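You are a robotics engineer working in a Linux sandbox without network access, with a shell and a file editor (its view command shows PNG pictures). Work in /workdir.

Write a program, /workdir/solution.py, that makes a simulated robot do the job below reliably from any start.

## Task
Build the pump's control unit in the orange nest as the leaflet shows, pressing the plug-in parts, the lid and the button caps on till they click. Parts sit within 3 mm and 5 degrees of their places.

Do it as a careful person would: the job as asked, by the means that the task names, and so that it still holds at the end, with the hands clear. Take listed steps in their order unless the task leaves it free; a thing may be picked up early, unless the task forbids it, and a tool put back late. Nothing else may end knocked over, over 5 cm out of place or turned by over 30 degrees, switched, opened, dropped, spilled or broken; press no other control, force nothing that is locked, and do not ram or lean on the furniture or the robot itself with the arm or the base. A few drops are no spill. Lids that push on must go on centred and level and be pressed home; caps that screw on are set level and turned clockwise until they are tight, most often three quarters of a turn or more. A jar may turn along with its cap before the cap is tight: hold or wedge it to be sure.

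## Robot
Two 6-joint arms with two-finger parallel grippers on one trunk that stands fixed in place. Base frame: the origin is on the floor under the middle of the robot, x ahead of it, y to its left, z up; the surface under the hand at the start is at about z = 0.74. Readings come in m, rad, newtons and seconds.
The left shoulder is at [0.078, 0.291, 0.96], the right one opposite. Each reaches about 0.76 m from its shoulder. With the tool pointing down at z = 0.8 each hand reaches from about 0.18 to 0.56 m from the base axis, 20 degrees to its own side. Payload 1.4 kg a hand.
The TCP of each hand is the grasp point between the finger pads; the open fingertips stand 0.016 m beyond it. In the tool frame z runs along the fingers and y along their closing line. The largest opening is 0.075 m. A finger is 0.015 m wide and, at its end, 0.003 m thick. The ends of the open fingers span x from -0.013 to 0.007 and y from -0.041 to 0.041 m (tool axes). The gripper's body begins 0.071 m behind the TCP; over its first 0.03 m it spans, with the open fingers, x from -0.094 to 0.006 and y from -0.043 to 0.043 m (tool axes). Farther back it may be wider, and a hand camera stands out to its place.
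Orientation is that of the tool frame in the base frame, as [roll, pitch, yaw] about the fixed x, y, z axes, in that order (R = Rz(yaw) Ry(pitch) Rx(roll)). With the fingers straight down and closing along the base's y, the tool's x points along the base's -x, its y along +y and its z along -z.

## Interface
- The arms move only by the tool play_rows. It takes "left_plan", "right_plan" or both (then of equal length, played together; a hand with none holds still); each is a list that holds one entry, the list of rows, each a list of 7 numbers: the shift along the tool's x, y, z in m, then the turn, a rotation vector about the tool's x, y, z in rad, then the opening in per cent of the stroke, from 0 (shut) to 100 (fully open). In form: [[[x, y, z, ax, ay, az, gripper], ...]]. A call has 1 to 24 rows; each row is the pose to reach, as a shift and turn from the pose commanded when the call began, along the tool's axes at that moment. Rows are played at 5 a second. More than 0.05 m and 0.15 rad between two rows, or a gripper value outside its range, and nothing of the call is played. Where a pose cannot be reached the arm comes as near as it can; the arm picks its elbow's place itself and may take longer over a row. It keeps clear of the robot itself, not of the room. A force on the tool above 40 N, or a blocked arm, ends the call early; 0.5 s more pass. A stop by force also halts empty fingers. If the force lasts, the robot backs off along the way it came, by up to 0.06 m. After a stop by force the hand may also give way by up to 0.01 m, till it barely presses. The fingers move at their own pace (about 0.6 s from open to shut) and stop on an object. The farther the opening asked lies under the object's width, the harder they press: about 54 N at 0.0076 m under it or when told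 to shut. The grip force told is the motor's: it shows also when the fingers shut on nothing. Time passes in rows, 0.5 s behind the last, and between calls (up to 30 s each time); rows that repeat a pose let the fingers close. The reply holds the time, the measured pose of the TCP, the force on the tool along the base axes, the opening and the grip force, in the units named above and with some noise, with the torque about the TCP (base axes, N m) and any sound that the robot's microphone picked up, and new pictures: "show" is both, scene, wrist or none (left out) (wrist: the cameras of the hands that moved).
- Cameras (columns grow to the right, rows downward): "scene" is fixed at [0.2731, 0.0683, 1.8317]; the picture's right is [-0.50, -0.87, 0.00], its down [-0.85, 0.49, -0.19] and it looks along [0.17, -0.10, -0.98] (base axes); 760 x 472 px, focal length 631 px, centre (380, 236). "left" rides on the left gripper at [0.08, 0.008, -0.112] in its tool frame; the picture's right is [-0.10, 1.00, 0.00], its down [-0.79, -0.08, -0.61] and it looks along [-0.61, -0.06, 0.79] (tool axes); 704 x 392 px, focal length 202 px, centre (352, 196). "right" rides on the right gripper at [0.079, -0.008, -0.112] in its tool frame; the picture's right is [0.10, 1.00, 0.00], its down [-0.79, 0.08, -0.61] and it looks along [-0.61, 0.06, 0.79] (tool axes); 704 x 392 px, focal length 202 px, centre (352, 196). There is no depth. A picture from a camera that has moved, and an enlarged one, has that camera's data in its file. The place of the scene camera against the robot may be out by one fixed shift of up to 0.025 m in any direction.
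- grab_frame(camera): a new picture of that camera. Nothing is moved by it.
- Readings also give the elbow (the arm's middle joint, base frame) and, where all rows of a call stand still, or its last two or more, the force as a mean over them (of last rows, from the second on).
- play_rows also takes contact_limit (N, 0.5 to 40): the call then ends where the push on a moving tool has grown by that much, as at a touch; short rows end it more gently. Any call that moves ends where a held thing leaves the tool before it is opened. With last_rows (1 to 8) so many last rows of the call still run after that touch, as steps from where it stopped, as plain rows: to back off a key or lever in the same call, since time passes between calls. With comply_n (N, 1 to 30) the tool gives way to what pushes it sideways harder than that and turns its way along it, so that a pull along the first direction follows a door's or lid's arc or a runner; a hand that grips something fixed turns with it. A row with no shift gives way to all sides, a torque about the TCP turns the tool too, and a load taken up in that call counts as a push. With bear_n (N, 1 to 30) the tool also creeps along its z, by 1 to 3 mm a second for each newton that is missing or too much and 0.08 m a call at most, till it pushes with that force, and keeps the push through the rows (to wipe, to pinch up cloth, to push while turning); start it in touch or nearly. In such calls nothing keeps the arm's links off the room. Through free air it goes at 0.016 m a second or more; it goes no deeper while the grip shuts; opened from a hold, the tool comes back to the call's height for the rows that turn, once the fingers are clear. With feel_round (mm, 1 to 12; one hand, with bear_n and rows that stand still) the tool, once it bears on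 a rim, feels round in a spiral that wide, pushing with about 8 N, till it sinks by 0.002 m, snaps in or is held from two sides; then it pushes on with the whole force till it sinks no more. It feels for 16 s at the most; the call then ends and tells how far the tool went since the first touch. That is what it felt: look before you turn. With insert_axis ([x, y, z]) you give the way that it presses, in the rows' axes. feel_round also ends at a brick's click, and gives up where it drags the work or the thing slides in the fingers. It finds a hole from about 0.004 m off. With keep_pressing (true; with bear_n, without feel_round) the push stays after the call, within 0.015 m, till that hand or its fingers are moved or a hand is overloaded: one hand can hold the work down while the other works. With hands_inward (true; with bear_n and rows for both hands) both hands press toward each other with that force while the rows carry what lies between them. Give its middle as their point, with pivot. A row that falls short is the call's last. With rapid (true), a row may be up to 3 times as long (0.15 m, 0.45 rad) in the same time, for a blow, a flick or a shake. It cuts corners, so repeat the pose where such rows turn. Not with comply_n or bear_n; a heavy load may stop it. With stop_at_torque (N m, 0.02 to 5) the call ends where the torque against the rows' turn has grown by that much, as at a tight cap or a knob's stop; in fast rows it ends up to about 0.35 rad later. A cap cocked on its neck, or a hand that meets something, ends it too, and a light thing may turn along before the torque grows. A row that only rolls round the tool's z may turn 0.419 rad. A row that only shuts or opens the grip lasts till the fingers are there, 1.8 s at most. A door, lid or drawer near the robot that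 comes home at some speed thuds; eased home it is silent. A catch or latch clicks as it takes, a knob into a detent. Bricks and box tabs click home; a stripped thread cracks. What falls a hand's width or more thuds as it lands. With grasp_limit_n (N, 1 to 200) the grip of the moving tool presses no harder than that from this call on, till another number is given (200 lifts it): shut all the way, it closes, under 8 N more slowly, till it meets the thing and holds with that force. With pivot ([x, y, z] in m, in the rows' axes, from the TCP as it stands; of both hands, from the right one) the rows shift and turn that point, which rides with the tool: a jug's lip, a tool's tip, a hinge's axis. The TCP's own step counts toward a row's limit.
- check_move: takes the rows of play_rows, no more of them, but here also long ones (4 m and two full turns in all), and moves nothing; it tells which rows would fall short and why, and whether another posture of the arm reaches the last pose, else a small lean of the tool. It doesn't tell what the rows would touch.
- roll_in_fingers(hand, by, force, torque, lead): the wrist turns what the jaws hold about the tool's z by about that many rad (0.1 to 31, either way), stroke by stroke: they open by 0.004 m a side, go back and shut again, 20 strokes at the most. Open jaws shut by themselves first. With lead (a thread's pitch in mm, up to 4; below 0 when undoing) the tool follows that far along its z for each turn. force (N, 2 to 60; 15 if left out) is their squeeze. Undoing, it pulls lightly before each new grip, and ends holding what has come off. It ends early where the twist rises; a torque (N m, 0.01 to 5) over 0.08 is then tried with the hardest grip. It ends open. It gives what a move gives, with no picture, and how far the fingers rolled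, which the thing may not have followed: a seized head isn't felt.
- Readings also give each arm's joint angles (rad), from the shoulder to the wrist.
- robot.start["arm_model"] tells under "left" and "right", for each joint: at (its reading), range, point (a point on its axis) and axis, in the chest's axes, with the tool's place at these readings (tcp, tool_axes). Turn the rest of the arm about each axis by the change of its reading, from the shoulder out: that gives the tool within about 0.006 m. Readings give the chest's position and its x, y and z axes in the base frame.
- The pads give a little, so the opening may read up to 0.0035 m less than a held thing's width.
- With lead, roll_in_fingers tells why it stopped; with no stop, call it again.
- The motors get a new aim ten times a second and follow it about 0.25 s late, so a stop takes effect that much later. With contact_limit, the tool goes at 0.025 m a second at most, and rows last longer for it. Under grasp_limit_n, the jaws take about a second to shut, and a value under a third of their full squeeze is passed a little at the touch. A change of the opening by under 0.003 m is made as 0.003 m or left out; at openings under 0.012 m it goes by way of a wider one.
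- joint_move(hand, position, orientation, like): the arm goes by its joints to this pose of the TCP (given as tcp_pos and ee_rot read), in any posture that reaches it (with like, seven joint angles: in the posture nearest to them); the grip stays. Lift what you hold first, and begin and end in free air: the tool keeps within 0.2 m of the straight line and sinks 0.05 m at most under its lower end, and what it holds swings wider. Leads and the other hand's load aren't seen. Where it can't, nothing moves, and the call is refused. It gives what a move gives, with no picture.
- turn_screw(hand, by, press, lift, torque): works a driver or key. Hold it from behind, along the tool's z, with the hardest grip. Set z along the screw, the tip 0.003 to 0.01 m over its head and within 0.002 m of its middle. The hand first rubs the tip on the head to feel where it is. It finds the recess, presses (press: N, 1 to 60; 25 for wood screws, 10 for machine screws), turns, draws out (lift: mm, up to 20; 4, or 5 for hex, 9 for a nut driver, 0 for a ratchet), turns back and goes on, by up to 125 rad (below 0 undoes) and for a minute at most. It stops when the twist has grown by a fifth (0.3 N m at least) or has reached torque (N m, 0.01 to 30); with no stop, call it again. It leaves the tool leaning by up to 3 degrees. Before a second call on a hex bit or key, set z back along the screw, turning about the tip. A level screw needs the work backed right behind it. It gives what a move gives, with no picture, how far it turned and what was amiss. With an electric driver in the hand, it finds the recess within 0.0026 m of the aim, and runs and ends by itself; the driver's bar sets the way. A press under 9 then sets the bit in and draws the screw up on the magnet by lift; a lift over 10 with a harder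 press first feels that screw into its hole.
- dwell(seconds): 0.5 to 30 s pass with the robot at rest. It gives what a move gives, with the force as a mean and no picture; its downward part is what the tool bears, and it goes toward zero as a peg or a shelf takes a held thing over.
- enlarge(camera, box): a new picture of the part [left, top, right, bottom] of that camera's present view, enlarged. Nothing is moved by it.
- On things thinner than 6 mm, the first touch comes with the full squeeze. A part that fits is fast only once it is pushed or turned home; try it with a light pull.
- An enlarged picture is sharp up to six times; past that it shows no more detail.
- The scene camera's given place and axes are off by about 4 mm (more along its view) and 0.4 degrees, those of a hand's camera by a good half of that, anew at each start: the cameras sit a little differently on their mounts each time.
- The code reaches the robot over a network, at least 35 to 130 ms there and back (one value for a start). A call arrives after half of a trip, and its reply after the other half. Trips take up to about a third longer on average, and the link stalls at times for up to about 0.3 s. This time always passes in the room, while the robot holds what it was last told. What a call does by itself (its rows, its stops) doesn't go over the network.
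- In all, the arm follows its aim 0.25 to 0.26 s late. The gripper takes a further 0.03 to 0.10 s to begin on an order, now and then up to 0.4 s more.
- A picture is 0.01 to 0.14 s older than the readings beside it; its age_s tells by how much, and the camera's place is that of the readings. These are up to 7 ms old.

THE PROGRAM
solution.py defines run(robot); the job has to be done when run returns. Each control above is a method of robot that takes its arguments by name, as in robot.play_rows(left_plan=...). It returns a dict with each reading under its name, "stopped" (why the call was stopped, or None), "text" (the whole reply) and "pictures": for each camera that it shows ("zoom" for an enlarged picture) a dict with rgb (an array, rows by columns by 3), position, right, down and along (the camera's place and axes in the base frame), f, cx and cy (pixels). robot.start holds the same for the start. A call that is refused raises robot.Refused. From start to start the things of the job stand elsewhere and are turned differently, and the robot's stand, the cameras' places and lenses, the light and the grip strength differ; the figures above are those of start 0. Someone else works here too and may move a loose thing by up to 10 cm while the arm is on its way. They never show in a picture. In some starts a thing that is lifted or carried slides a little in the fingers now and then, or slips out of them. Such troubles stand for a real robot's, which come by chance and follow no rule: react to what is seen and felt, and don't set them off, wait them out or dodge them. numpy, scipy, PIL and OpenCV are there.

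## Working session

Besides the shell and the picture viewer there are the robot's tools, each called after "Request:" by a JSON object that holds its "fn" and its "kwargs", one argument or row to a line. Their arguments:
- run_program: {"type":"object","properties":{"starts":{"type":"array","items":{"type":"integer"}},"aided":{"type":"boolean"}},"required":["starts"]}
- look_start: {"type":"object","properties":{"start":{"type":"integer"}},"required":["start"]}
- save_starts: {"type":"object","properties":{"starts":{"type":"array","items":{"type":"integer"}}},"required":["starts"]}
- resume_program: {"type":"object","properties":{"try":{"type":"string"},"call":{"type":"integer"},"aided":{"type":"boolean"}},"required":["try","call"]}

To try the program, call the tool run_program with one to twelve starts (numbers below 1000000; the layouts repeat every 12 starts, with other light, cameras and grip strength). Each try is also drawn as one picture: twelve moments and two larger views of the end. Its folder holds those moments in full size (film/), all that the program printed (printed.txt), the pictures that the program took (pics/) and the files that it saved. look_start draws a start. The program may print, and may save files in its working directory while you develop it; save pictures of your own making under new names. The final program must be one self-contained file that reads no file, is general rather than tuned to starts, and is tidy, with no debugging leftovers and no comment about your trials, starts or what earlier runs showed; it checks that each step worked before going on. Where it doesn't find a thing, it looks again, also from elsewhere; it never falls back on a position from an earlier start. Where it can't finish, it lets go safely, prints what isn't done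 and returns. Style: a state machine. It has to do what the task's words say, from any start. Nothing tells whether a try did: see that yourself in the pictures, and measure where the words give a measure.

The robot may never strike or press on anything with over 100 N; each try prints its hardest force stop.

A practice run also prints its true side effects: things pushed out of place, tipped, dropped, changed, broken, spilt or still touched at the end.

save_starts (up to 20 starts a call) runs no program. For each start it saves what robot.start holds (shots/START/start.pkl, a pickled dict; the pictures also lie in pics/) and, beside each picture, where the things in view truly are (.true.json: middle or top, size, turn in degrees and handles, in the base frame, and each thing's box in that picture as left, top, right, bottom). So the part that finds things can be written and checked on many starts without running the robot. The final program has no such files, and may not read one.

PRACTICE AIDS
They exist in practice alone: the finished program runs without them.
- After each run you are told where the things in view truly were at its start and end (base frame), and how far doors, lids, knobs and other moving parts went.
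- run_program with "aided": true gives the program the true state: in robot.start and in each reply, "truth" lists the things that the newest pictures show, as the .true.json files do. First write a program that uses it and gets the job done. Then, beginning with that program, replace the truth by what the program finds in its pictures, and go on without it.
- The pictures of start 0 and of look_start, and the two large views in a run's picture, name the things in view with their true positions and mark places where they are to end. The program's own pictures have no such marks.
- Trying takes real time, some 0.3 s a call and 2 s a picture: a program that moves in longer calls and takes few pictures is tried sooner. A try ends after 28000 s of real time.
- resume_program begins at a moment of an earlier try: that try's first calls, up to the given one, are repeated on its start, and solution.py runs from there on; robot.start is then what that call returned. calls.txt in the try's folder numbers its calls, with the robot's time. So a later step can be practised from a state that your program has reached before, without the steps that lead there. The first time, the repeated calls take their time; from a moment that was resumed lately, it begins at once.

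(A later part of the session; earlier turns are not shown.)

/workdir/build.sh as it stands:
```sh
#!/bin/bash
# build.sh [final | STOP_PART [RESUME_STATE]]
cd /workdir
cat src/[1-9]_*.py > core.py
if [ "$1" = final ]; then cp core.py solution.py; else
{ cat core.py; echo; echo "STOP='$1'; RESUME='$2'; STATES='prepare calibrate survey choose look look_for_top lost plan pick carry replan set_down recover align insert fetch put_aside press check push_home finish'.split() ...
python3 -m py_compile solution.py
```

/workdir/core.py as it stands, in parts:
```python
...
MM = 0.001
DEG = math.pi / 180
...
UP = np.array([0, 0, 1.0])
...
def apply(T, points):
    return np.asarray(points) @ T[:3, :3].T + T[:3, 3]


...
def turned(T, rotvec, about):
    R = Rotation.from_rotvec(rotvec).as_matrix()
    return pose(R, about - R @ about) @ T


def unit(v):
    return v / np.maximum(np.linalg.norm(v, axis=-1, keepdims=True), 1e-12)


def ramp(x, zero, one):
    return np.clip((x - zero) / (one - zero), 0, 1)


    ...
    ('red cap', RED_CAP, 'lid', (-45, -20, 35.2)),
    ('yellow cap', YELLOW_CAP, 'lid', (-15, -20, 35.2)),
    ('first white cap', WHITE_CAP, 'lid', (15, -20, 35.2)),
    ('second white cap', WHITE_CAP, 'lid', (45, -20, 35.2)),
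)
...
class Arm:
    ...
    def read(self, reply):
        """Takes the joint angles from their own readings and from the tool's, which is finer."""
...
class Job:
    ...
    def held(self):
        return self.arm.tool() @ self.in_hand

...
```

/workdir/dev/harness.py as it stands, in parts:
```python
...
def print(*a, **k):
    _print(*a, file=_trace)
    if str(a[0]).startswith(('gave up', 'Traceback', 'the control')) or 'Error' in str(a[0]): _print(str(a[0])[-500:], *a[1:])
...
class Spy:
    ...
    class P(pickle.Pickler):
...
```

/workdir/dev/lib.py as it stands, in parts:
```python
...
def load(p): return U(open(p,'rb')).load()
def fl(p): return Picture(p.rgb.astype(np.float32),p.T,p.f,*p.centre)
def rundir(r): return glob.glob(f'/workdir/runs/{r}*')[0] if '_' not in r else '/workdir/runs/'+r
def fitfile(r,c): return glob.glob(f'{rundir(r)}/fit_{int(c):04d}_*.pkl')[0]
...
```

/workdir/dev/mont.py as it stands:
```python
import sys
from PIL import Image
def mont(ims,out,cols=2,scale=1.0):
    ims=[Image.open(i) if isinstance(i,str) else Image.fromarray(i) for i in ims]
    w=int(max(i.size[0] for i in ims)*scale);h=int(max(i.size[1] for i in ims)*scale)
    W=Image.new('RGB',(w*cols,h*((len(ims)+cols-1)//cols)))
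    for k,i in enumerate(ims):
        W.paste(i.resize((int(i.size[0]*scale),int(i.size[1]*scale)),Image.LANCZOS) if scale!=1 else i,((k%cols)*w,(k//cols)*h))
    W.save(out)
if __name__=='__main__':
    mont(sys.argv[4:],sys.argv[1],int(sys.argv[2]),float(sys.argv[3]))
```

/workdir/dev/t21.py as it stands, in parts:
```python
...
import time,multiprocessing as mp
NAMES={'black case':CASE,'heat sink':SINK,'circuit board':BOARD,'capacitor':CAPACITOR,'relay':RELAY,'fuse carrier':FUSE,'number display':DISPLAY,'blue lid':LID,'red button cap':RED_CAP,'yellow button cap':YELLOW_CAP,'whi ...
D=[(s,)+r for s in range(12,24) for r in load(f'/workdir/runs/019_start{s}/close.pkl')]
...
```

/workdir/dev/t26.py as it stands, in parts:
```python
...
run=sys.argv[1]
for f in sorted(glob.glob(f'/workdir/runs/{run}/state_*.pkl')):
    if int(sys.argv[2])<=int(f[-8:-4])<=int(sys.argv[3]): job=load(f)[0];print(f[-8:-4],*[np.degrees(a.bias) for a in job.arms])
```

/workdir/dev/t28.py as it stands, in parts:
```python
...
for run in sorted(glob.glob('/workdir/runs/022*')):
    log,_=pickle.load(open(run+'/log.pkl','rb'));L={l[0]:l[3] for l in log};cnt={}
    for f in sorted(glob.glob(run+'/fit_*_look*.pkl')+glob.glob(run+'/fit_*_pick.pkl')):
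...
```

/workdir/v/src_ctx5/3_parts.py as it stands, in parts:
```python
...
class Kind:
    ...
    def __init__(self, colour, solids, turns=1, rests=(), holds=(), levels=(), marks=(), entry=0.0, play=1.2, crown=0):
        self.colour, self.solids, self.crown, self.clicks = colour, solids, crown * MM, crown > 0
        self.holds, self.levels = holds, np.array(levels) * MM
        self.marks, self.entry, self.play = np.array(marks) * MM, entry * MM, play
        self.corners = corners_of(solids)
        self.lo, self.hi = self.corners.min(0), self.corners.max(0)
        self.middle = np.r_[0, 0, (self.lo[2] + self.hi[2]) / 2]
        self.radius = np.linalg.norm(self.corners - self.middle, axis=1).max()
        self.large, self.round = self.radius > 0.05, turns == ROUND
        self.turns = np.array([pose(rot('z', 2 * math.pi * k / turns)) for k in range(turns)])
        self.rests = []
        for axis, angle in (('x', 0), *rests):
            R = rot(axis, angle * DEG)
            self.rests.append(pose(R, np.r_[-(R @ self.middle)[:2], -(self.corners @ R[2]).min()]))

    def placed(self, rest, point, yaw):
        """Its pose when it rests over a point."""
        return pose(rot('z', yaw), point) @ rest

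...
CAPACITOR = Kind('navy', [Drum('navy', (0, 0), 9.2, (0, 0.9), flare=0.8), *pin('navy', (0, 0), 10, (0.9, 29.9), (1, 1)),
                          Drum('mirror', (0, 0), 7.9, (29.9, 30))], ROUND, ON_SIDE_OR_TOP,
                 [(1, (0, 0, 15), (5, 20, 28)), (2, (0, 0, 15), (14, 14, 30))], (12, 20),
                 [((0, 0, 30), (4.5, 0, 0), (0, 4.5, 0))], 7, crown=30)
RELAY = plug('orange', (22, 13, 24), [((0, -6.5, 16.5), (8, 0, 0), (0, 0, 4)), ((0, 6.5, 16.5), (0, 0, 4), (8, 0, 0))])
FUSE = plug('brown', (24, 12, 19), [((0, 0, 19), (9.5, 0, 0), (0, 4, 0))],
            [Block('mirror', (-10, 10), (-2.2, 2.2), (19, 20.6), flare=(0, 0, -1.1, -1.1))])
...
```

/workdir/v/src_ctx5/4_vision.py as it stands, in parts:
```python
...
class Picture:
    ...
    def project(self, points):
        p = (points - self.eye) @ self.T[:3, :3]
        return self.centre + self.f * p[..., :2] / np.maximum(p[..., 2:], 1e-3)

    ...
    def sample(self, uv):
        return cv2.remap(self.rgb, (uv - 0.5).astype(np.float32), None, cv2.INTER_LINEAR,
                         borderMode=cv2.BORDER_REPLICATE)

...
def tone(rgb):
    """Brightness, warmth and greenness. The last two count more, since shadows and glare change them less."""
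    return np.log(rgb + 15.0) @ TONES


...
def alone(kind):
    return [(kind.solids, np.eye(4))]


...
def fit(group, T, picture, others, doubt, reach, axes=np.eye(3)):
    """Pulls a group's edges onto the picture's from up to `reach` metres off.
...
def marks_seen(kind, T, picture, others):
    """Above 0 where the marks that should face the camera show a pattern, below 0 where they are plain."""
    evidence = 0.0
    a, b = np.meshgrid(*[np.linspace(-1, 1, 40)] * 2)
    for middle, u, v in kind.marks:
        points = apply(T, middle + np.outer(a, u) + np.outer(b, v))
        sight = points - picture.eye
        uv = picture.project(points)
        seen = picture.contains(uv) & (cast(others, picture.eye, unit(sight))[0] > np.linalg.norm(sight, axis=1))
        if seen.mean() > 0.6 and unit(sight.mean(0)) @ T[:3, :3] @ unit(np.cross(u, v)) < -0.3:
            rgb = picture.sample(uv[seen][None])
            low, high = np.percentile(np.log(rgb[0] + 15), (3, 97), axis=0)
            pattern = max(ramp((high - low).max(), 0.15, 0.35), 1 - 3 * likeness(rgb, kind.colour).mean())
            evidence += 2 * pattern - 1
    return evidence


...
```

View /workdir/v/o.png

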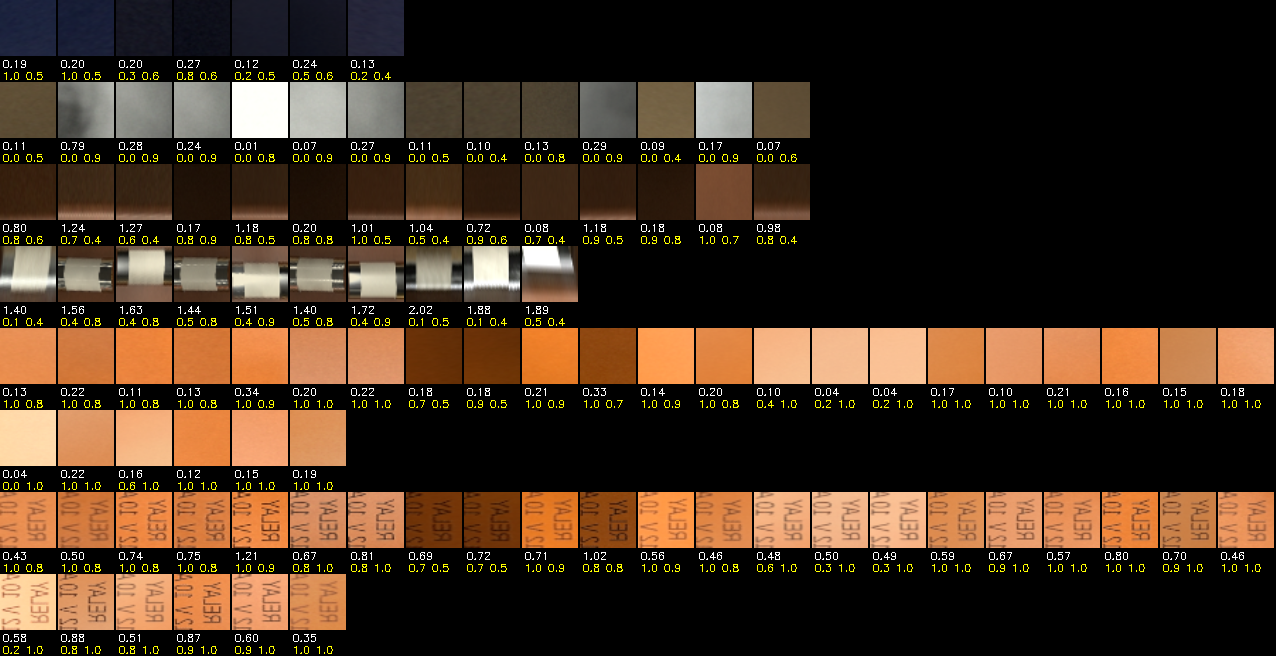

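```bash
cd /workdir; python3 - <<'EOF'
p='src/3_parts.py';s=open(p).read()
s=s.replace("""        self.middle = np.r_[0, 0, (self.lo[2] + self.hi[2]) / 2]
""","""        self.middle = np.r_[0, 0, (crown * MM if marks else self.hi[2]) / 2]
""")
s=s.replace("[((0, 0, 19), (9.5, 0, 0), (0, 4, 0))]","[((0, 0, 19), (9, 0, 0), (0, 2.5, 0))]")
open(p,'w').write(s)
p='src/4_vision.py';s=open(p).read()
a=s.index("            rgb = picture.sample(uv[seen][None])");b=s.index("            evidence += 2 * pattern - 1")
s=s[:a]+"""            brightness, warmth, _ = tone(picture.sample(uv[seen][None])[0]).T
            slope = np.c_[a.ravel(), b.ravel(), np.ones(a.size)][seen]
            brightness -= slope @ np.linalg.lstsq(slope, brightness, rcond=None)[0]
            contrast = np.ptp(np.percentile(brightness, (3, 97)))
            pattern = ramp(warmth.mean(), -0.25, -0.08) if kind is CAPACITOR else ramp(contrast, *kind.contrast)
"""+s[b:]
s=s.replace("*kind.contrast","0.15, 0.35")
open(p,'w').write(s)
EOF
./build.sh; cd dev; cat > t29.py <<'EOF'
from lib import *
rows=load('/workdir/v/marks.pkl')
from t21 import D,NAMES
a,b=np.meshgrid(*[np.linspace(-1,1,40)]*2)
lines={}
for r in pickle.load(open('/workdir/v/Rall.pkl','rb')):
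    s,n,t,pic,f,nest=D[r[0]];k=NAMES[n];T=r[1]
    if not len(k.marks): continue
    z=UP if t['tilt']<30 else -k.placed(k.rests[1],(0,0,0),t['yaw']*DEG+(np.pi if k in(RELAY,FUSE) else 0))[:3,2]
    O=T@turned(np.eye(4),(0,math.pi,0),k.middle)
    if abs(T[:3,2]@z)>.8: rows.append((f'c{s}',n,pic,*((T,O) if T[:3,2]@z>0 else (O,T)),[]))
for tag,name,pic,T,O,others in rows:
    k=NAMES[name];pic=fl(pic)
    T=fit(alone(k),T,pic,others,(3,3,1,.5,.5,3),2.5*MM)[0];O=T@turned(np.eye(4),(0,math.pi,0),k.middle)
    for cls,P in(('mark',T),('plain',O)):
        for middle,u,v in k.marks:
            pts=apply(P,middle+np.outer(a,u)+np.outer(b,v));c=unit((pts-pic.eye).mean(0))@P[:3,:3]@unit(np.cross(u,v))
            if c<-.3:
                br,w,_=tone(pic.sample(pic.project(pts)[None])[0]).T
                S=np.c_[a.ravel(),b.ravel(),np.ones(a.size)];br-=S@np.linalg.lstsq(S,br,rcond=None)[0]
                lines.setdefault((name[-3:] if 'button' in name else name,cls),[]).append(w.mean() if k is CAPACITOR else np.ptp(np.percentile(br,(3,97))))
for k in sorted(lines): print(k,np.sort(lines[k]).round(2))
EOF
python3 t29.py; python3 lib.py 022_start20 122 125r 131 135 022_start14 61 147
```

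```text
('cap', 'plain') [0.   0.01 0.01 0.01 0.01 0.02 0.02 0.02 0.02 0.02 0.02 0.02 0.02 0.02 0.02 0.02 0.03 0.03 0.03 0.03 0.03 0.03 0.03 0.03 0.03 0.03 0.04 0.04 0.04 0.04 0.04 0.04 0.05 0.05 0.06 0.06 0.06 0.06 0.06
 0.07 0.07 0.08 0.08 0.08 0.09 0.09 0.09 0.1 ]
('capacitor', 'mark') [0.   0.01 0.02 0.03 0.03 0.03 0.03 0.04 0.34 0.35 0.35 0.45 0.46 0.47]
('capacitor', 'plain') [-0.56 -0.55 -0.34 -0.33 -0.31 -0.3  -0.29]
('fuse carrier', 'mark') [1.53 1.66 1.69 1.85 2.1  2.24 2.27 2.41 2.44 2.59]
('fuse carrier', 'plain') [0.05 0.08 0.1  0.1  0.1  0.1  0.11 0.12 0.13 0.14 0.16 0.16 0.18 0.19]
('relay', 'mark') [0.39 0.48 0.5  0.51 0.54 0.56 0.58 0.58 0.61 0.62 0.63 0.63 0.65 0.65 0.74 0.77 0.78 0.8  0.81 0.81 0.82 0.88 0.93 0.93 0.99 0.99 1.05 1.28]
('relay', 'plain') [0.02 0.02 0.02 0.02 0.03 0.03 0.03 0.04 0.04 0.04 0.04 0.05 0.06 0.06 0.06 0.06 0.06 0.06 0.07 0.07 0.07 0.07 0.08 0.08 0.09 0.1  0.11 0.17]
```

View /workdir/v/o.png

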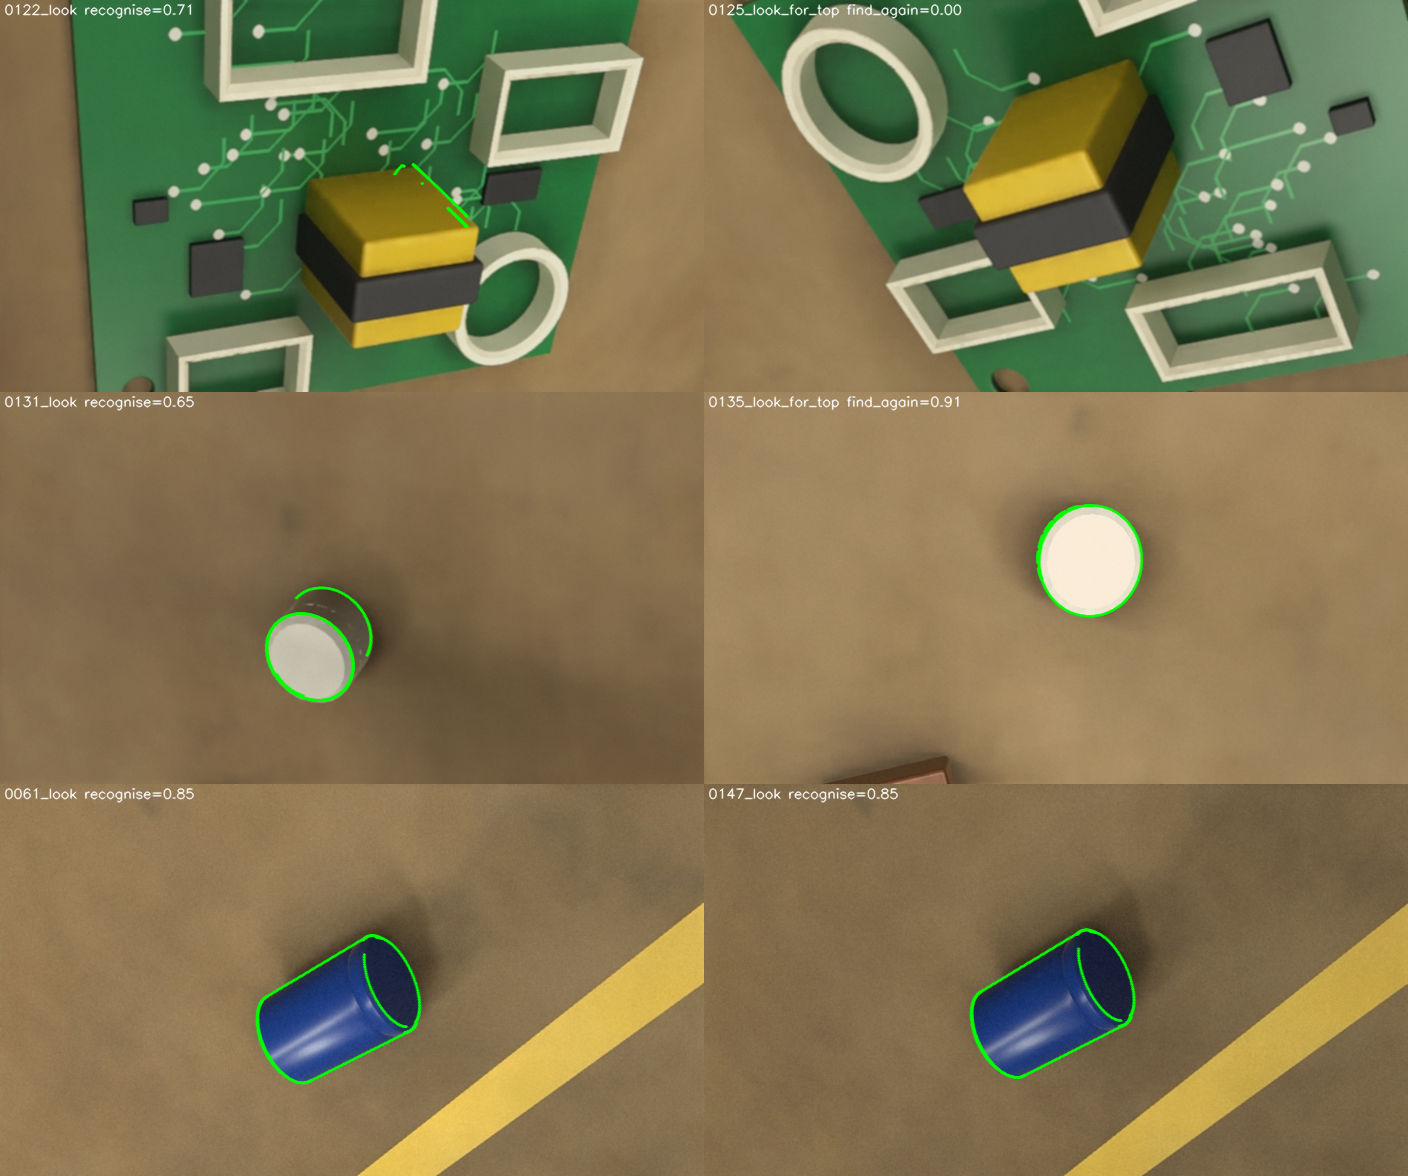

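```bash
cd /workdir/dev; cat > t30.py <<'EOF'
from lib import *
import re
np.set_printoptions(precision=0,suppress=True,linewidth=200)
TN={'case':'black case','board':'circuit board','display':'number display','lid':'blue lid','red cap':'red button cap','yellow cap':'yellow button cap','first white cap':'white button cap','second white cap':'white button cap'}
for run in sorted(glob.glob('/workdir/runs/'+sys.argv[1]+'*')):
    log,_=pickle.load(open(run+'/log.pkl','rb'));L={l[0]:l[3] for l in log};seen=set();line=''
    for f in sorted(glob.glob(run+'/state_*.pkl')):
        job,name,n,_=load(f)
        if name not in('carry',) or job.in_hand is None or n not in L or job.part.name in('lid',): continue
        k=job.part.kind;a=job.arm;pm=apply(job.part.pose,k.middle);hm=apply(job.held(),k.middle)
        def tr(n): return min([np.array(t['centre']) for t in L[n].get('truth',[]) if t['name']==TN.get(job.part.name,job.part.name)],key=lambda c:np.linalg.norm(c-pm),default=None)
        t=tr(n);t0=tr(n-2)
        key=(a.hand,tuple((pm[:2]*25).round()))
        if t is None or t0 is None or key in seen: continue
        seen.add(key)
        line+=f' {a.hand[0]}{job.part.name[:3]}{pm[:2]*1000} pic{(pm-t0)*1000} held{(hm-t)*1000};'
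    print(run[-2:],re.sub(r' +',' ',line).replace('. ',' ').replace('.]',']').replace('[ ','[').replace('-0','0'))
EOF
python3 t30.py 022; grep -A1 '^\[98\|^\[96' ../runs/022_start15/trace.txt | cut -c1-100 | tail -3
```

```text
14  lcas[372 178] pic[1 0 0] held[2 0 1]; lhea[604 144] pic[0 2 -1] held[1 2 0]; lhea[299 256] pic[0 -2 -1] held[0 1 -1]; lhea[392 277] pic[0 0 -1] held[1 0 -1]; lhea[368 304] pic[0 0 -1] held[-1 0 -1]; lboa[567 248] pic[-1 1 -1] held[0 0 -1]; rcap[307 -281] pic[1 1 -1] held[1 0 -1]; rcap[339 2] pic[2 1 0] held[1 2 1]; rcap[492 -550] pic[-2 -1 1] held[0 -1 1];
15  lcas[290 305] pic[0 -2 0] held[-1 0 2]; lcas[493 200] pic[0 1 2] held[2 1 7]; lhea[475 483] pic[-2 0 0] held[-3 2 1]; lboa[548 379] pic[-1 1 -1] held[0 0 1]; rcap[631 -286] pic[-1 -1 -2] held[0 -3 -1]; lcap[307 -14] pic[0 -2 0] held[1 -2 0]; rrel[475 -33] pic[0 1 -1] held[2 -1 -1]; rrel[369 -299] pic[1 -1 -2] held[0 0 -2]; lfus[463 -103] pic[2 -3 1] held[2 -1 0]; lfus[373 287] pic[1 9 0] held[-1 8 1]; lfus[377 222] pic[0 1 1] held[1 0 1]; ldis[357 -126] pic[3 2 2] held[4 0 2]; ldis[372 317] pic[6 2 0] held[0 1 0]; ldis[386 297] pic[-1 1 1] held[1 -1 1];
18  rcas[389 129] pic[0 1 2] held[0 1 4]; lhea[635 169] pic[-1 1 -2] held[-1 2 -1]; rhea[341 143] pic[1 1 2] held[2 2 2]; rhea[339 137] pic[0 2 2] held[0 3 2]; rhea[341 138] pic[1 1 2] held[0 2 4]; rhea[477 -540] pic[-3 0 1] held[-2 1 1]; rhea[339 140] pic[0 2 3] held[-1 3 3]; rhea[481 -540] pic[-3 1 1] held[-3 1 2]; lboa[413 365] pic[-1 -1 -1] held[0 0 0]; rboa[349 182] pic[1 1 2] held[0 2 3]; rcap[399 -212] pic[-1 0 2] held[-1 0 2]; lcap[329 57] pic[0 -1 2] held[1 0 2]; rcap[329 63] pic[0 2 1] held[1 1 2];
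20  lcas[410 295] pic[-2 0 1] held[-2 1 2]; lcas[368 302] pic[0 -1 1] held[0 -1 4]; lcas[369 298] pic[0 -1 1] held[0 0 4]; lhea[535 439] pic[-2 1 -1] held[-4 2 0]; lboa[661 227] pic[0 3 -2] held[0 2 0]; rcap[397 -112] pic[0 1 1] held[0 1 2]; rcap[300 50] pic[2 3 2] held[3 3 2]; rrel[400 -20] pic[1 3 1] held[1 2 1]; rrel[342 3] pic[1 3 1] held[1 3 1]; rrel[340 0] pic[1 3 1] held[0 4 1]; rfus[489 -460] pic[0 0 -3] held[-1 1 -3]; rdis[457 -481] pic[-1 1 1] held[0 0 1]; ldis[337 -5] pic[2 -3 2] held[3 -4 2]; rred[452 -350] pic[-2 2 0] held[-2 1 0]; ryel[462 -405] pic[-3 0 0] held[-3 2 0];
      left w=12 [368 300 759] tilt 15 q [  1  22 133   7   3  20] -> SEAT [533  60 778] tilt 15 q [-
[981 1917s 1856r] pick fuse carrier
      fit 984 find_again/brown=0.63
```

```bash
cd /workdir; ls; wc -l src/*.py dev/harness.py; cat build.sh
```

```text
__pycache__
build.sh
core.py
dev
pics
runs
shots
solution.py
src
start0
v
    81 src/1_geo.py
   161 src/2_solid.py
   140 src/3_parts.py
   303 src/4_vision.py
   351 src/5_arm.py
   241 src/6_plan.py
   669 src/7_job.py
   110 dev/harness.py
  2056 total
#!/bin/bash
# build.sh [final | STOP_PART [RESUME_STATE]]
cd /workdir
cat src/[1-9]_*.py > core.py
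if [ "$1" = final ]; then cp core.py solution.py; else
{ cat core.py; echo; echo "STOP='$1'; RESUME='$2'; STATES='prepare calibrate survey choose look look_for_top lost plan pick carry replan set_down recover align insert fetch put_aside press check push_home finish'.split()"; [ -n "$EXP" ] && cat dev/$EXP.py; cat dev/harness.py; } > solution.py; fi
python3 -m py_compile solution.py
```

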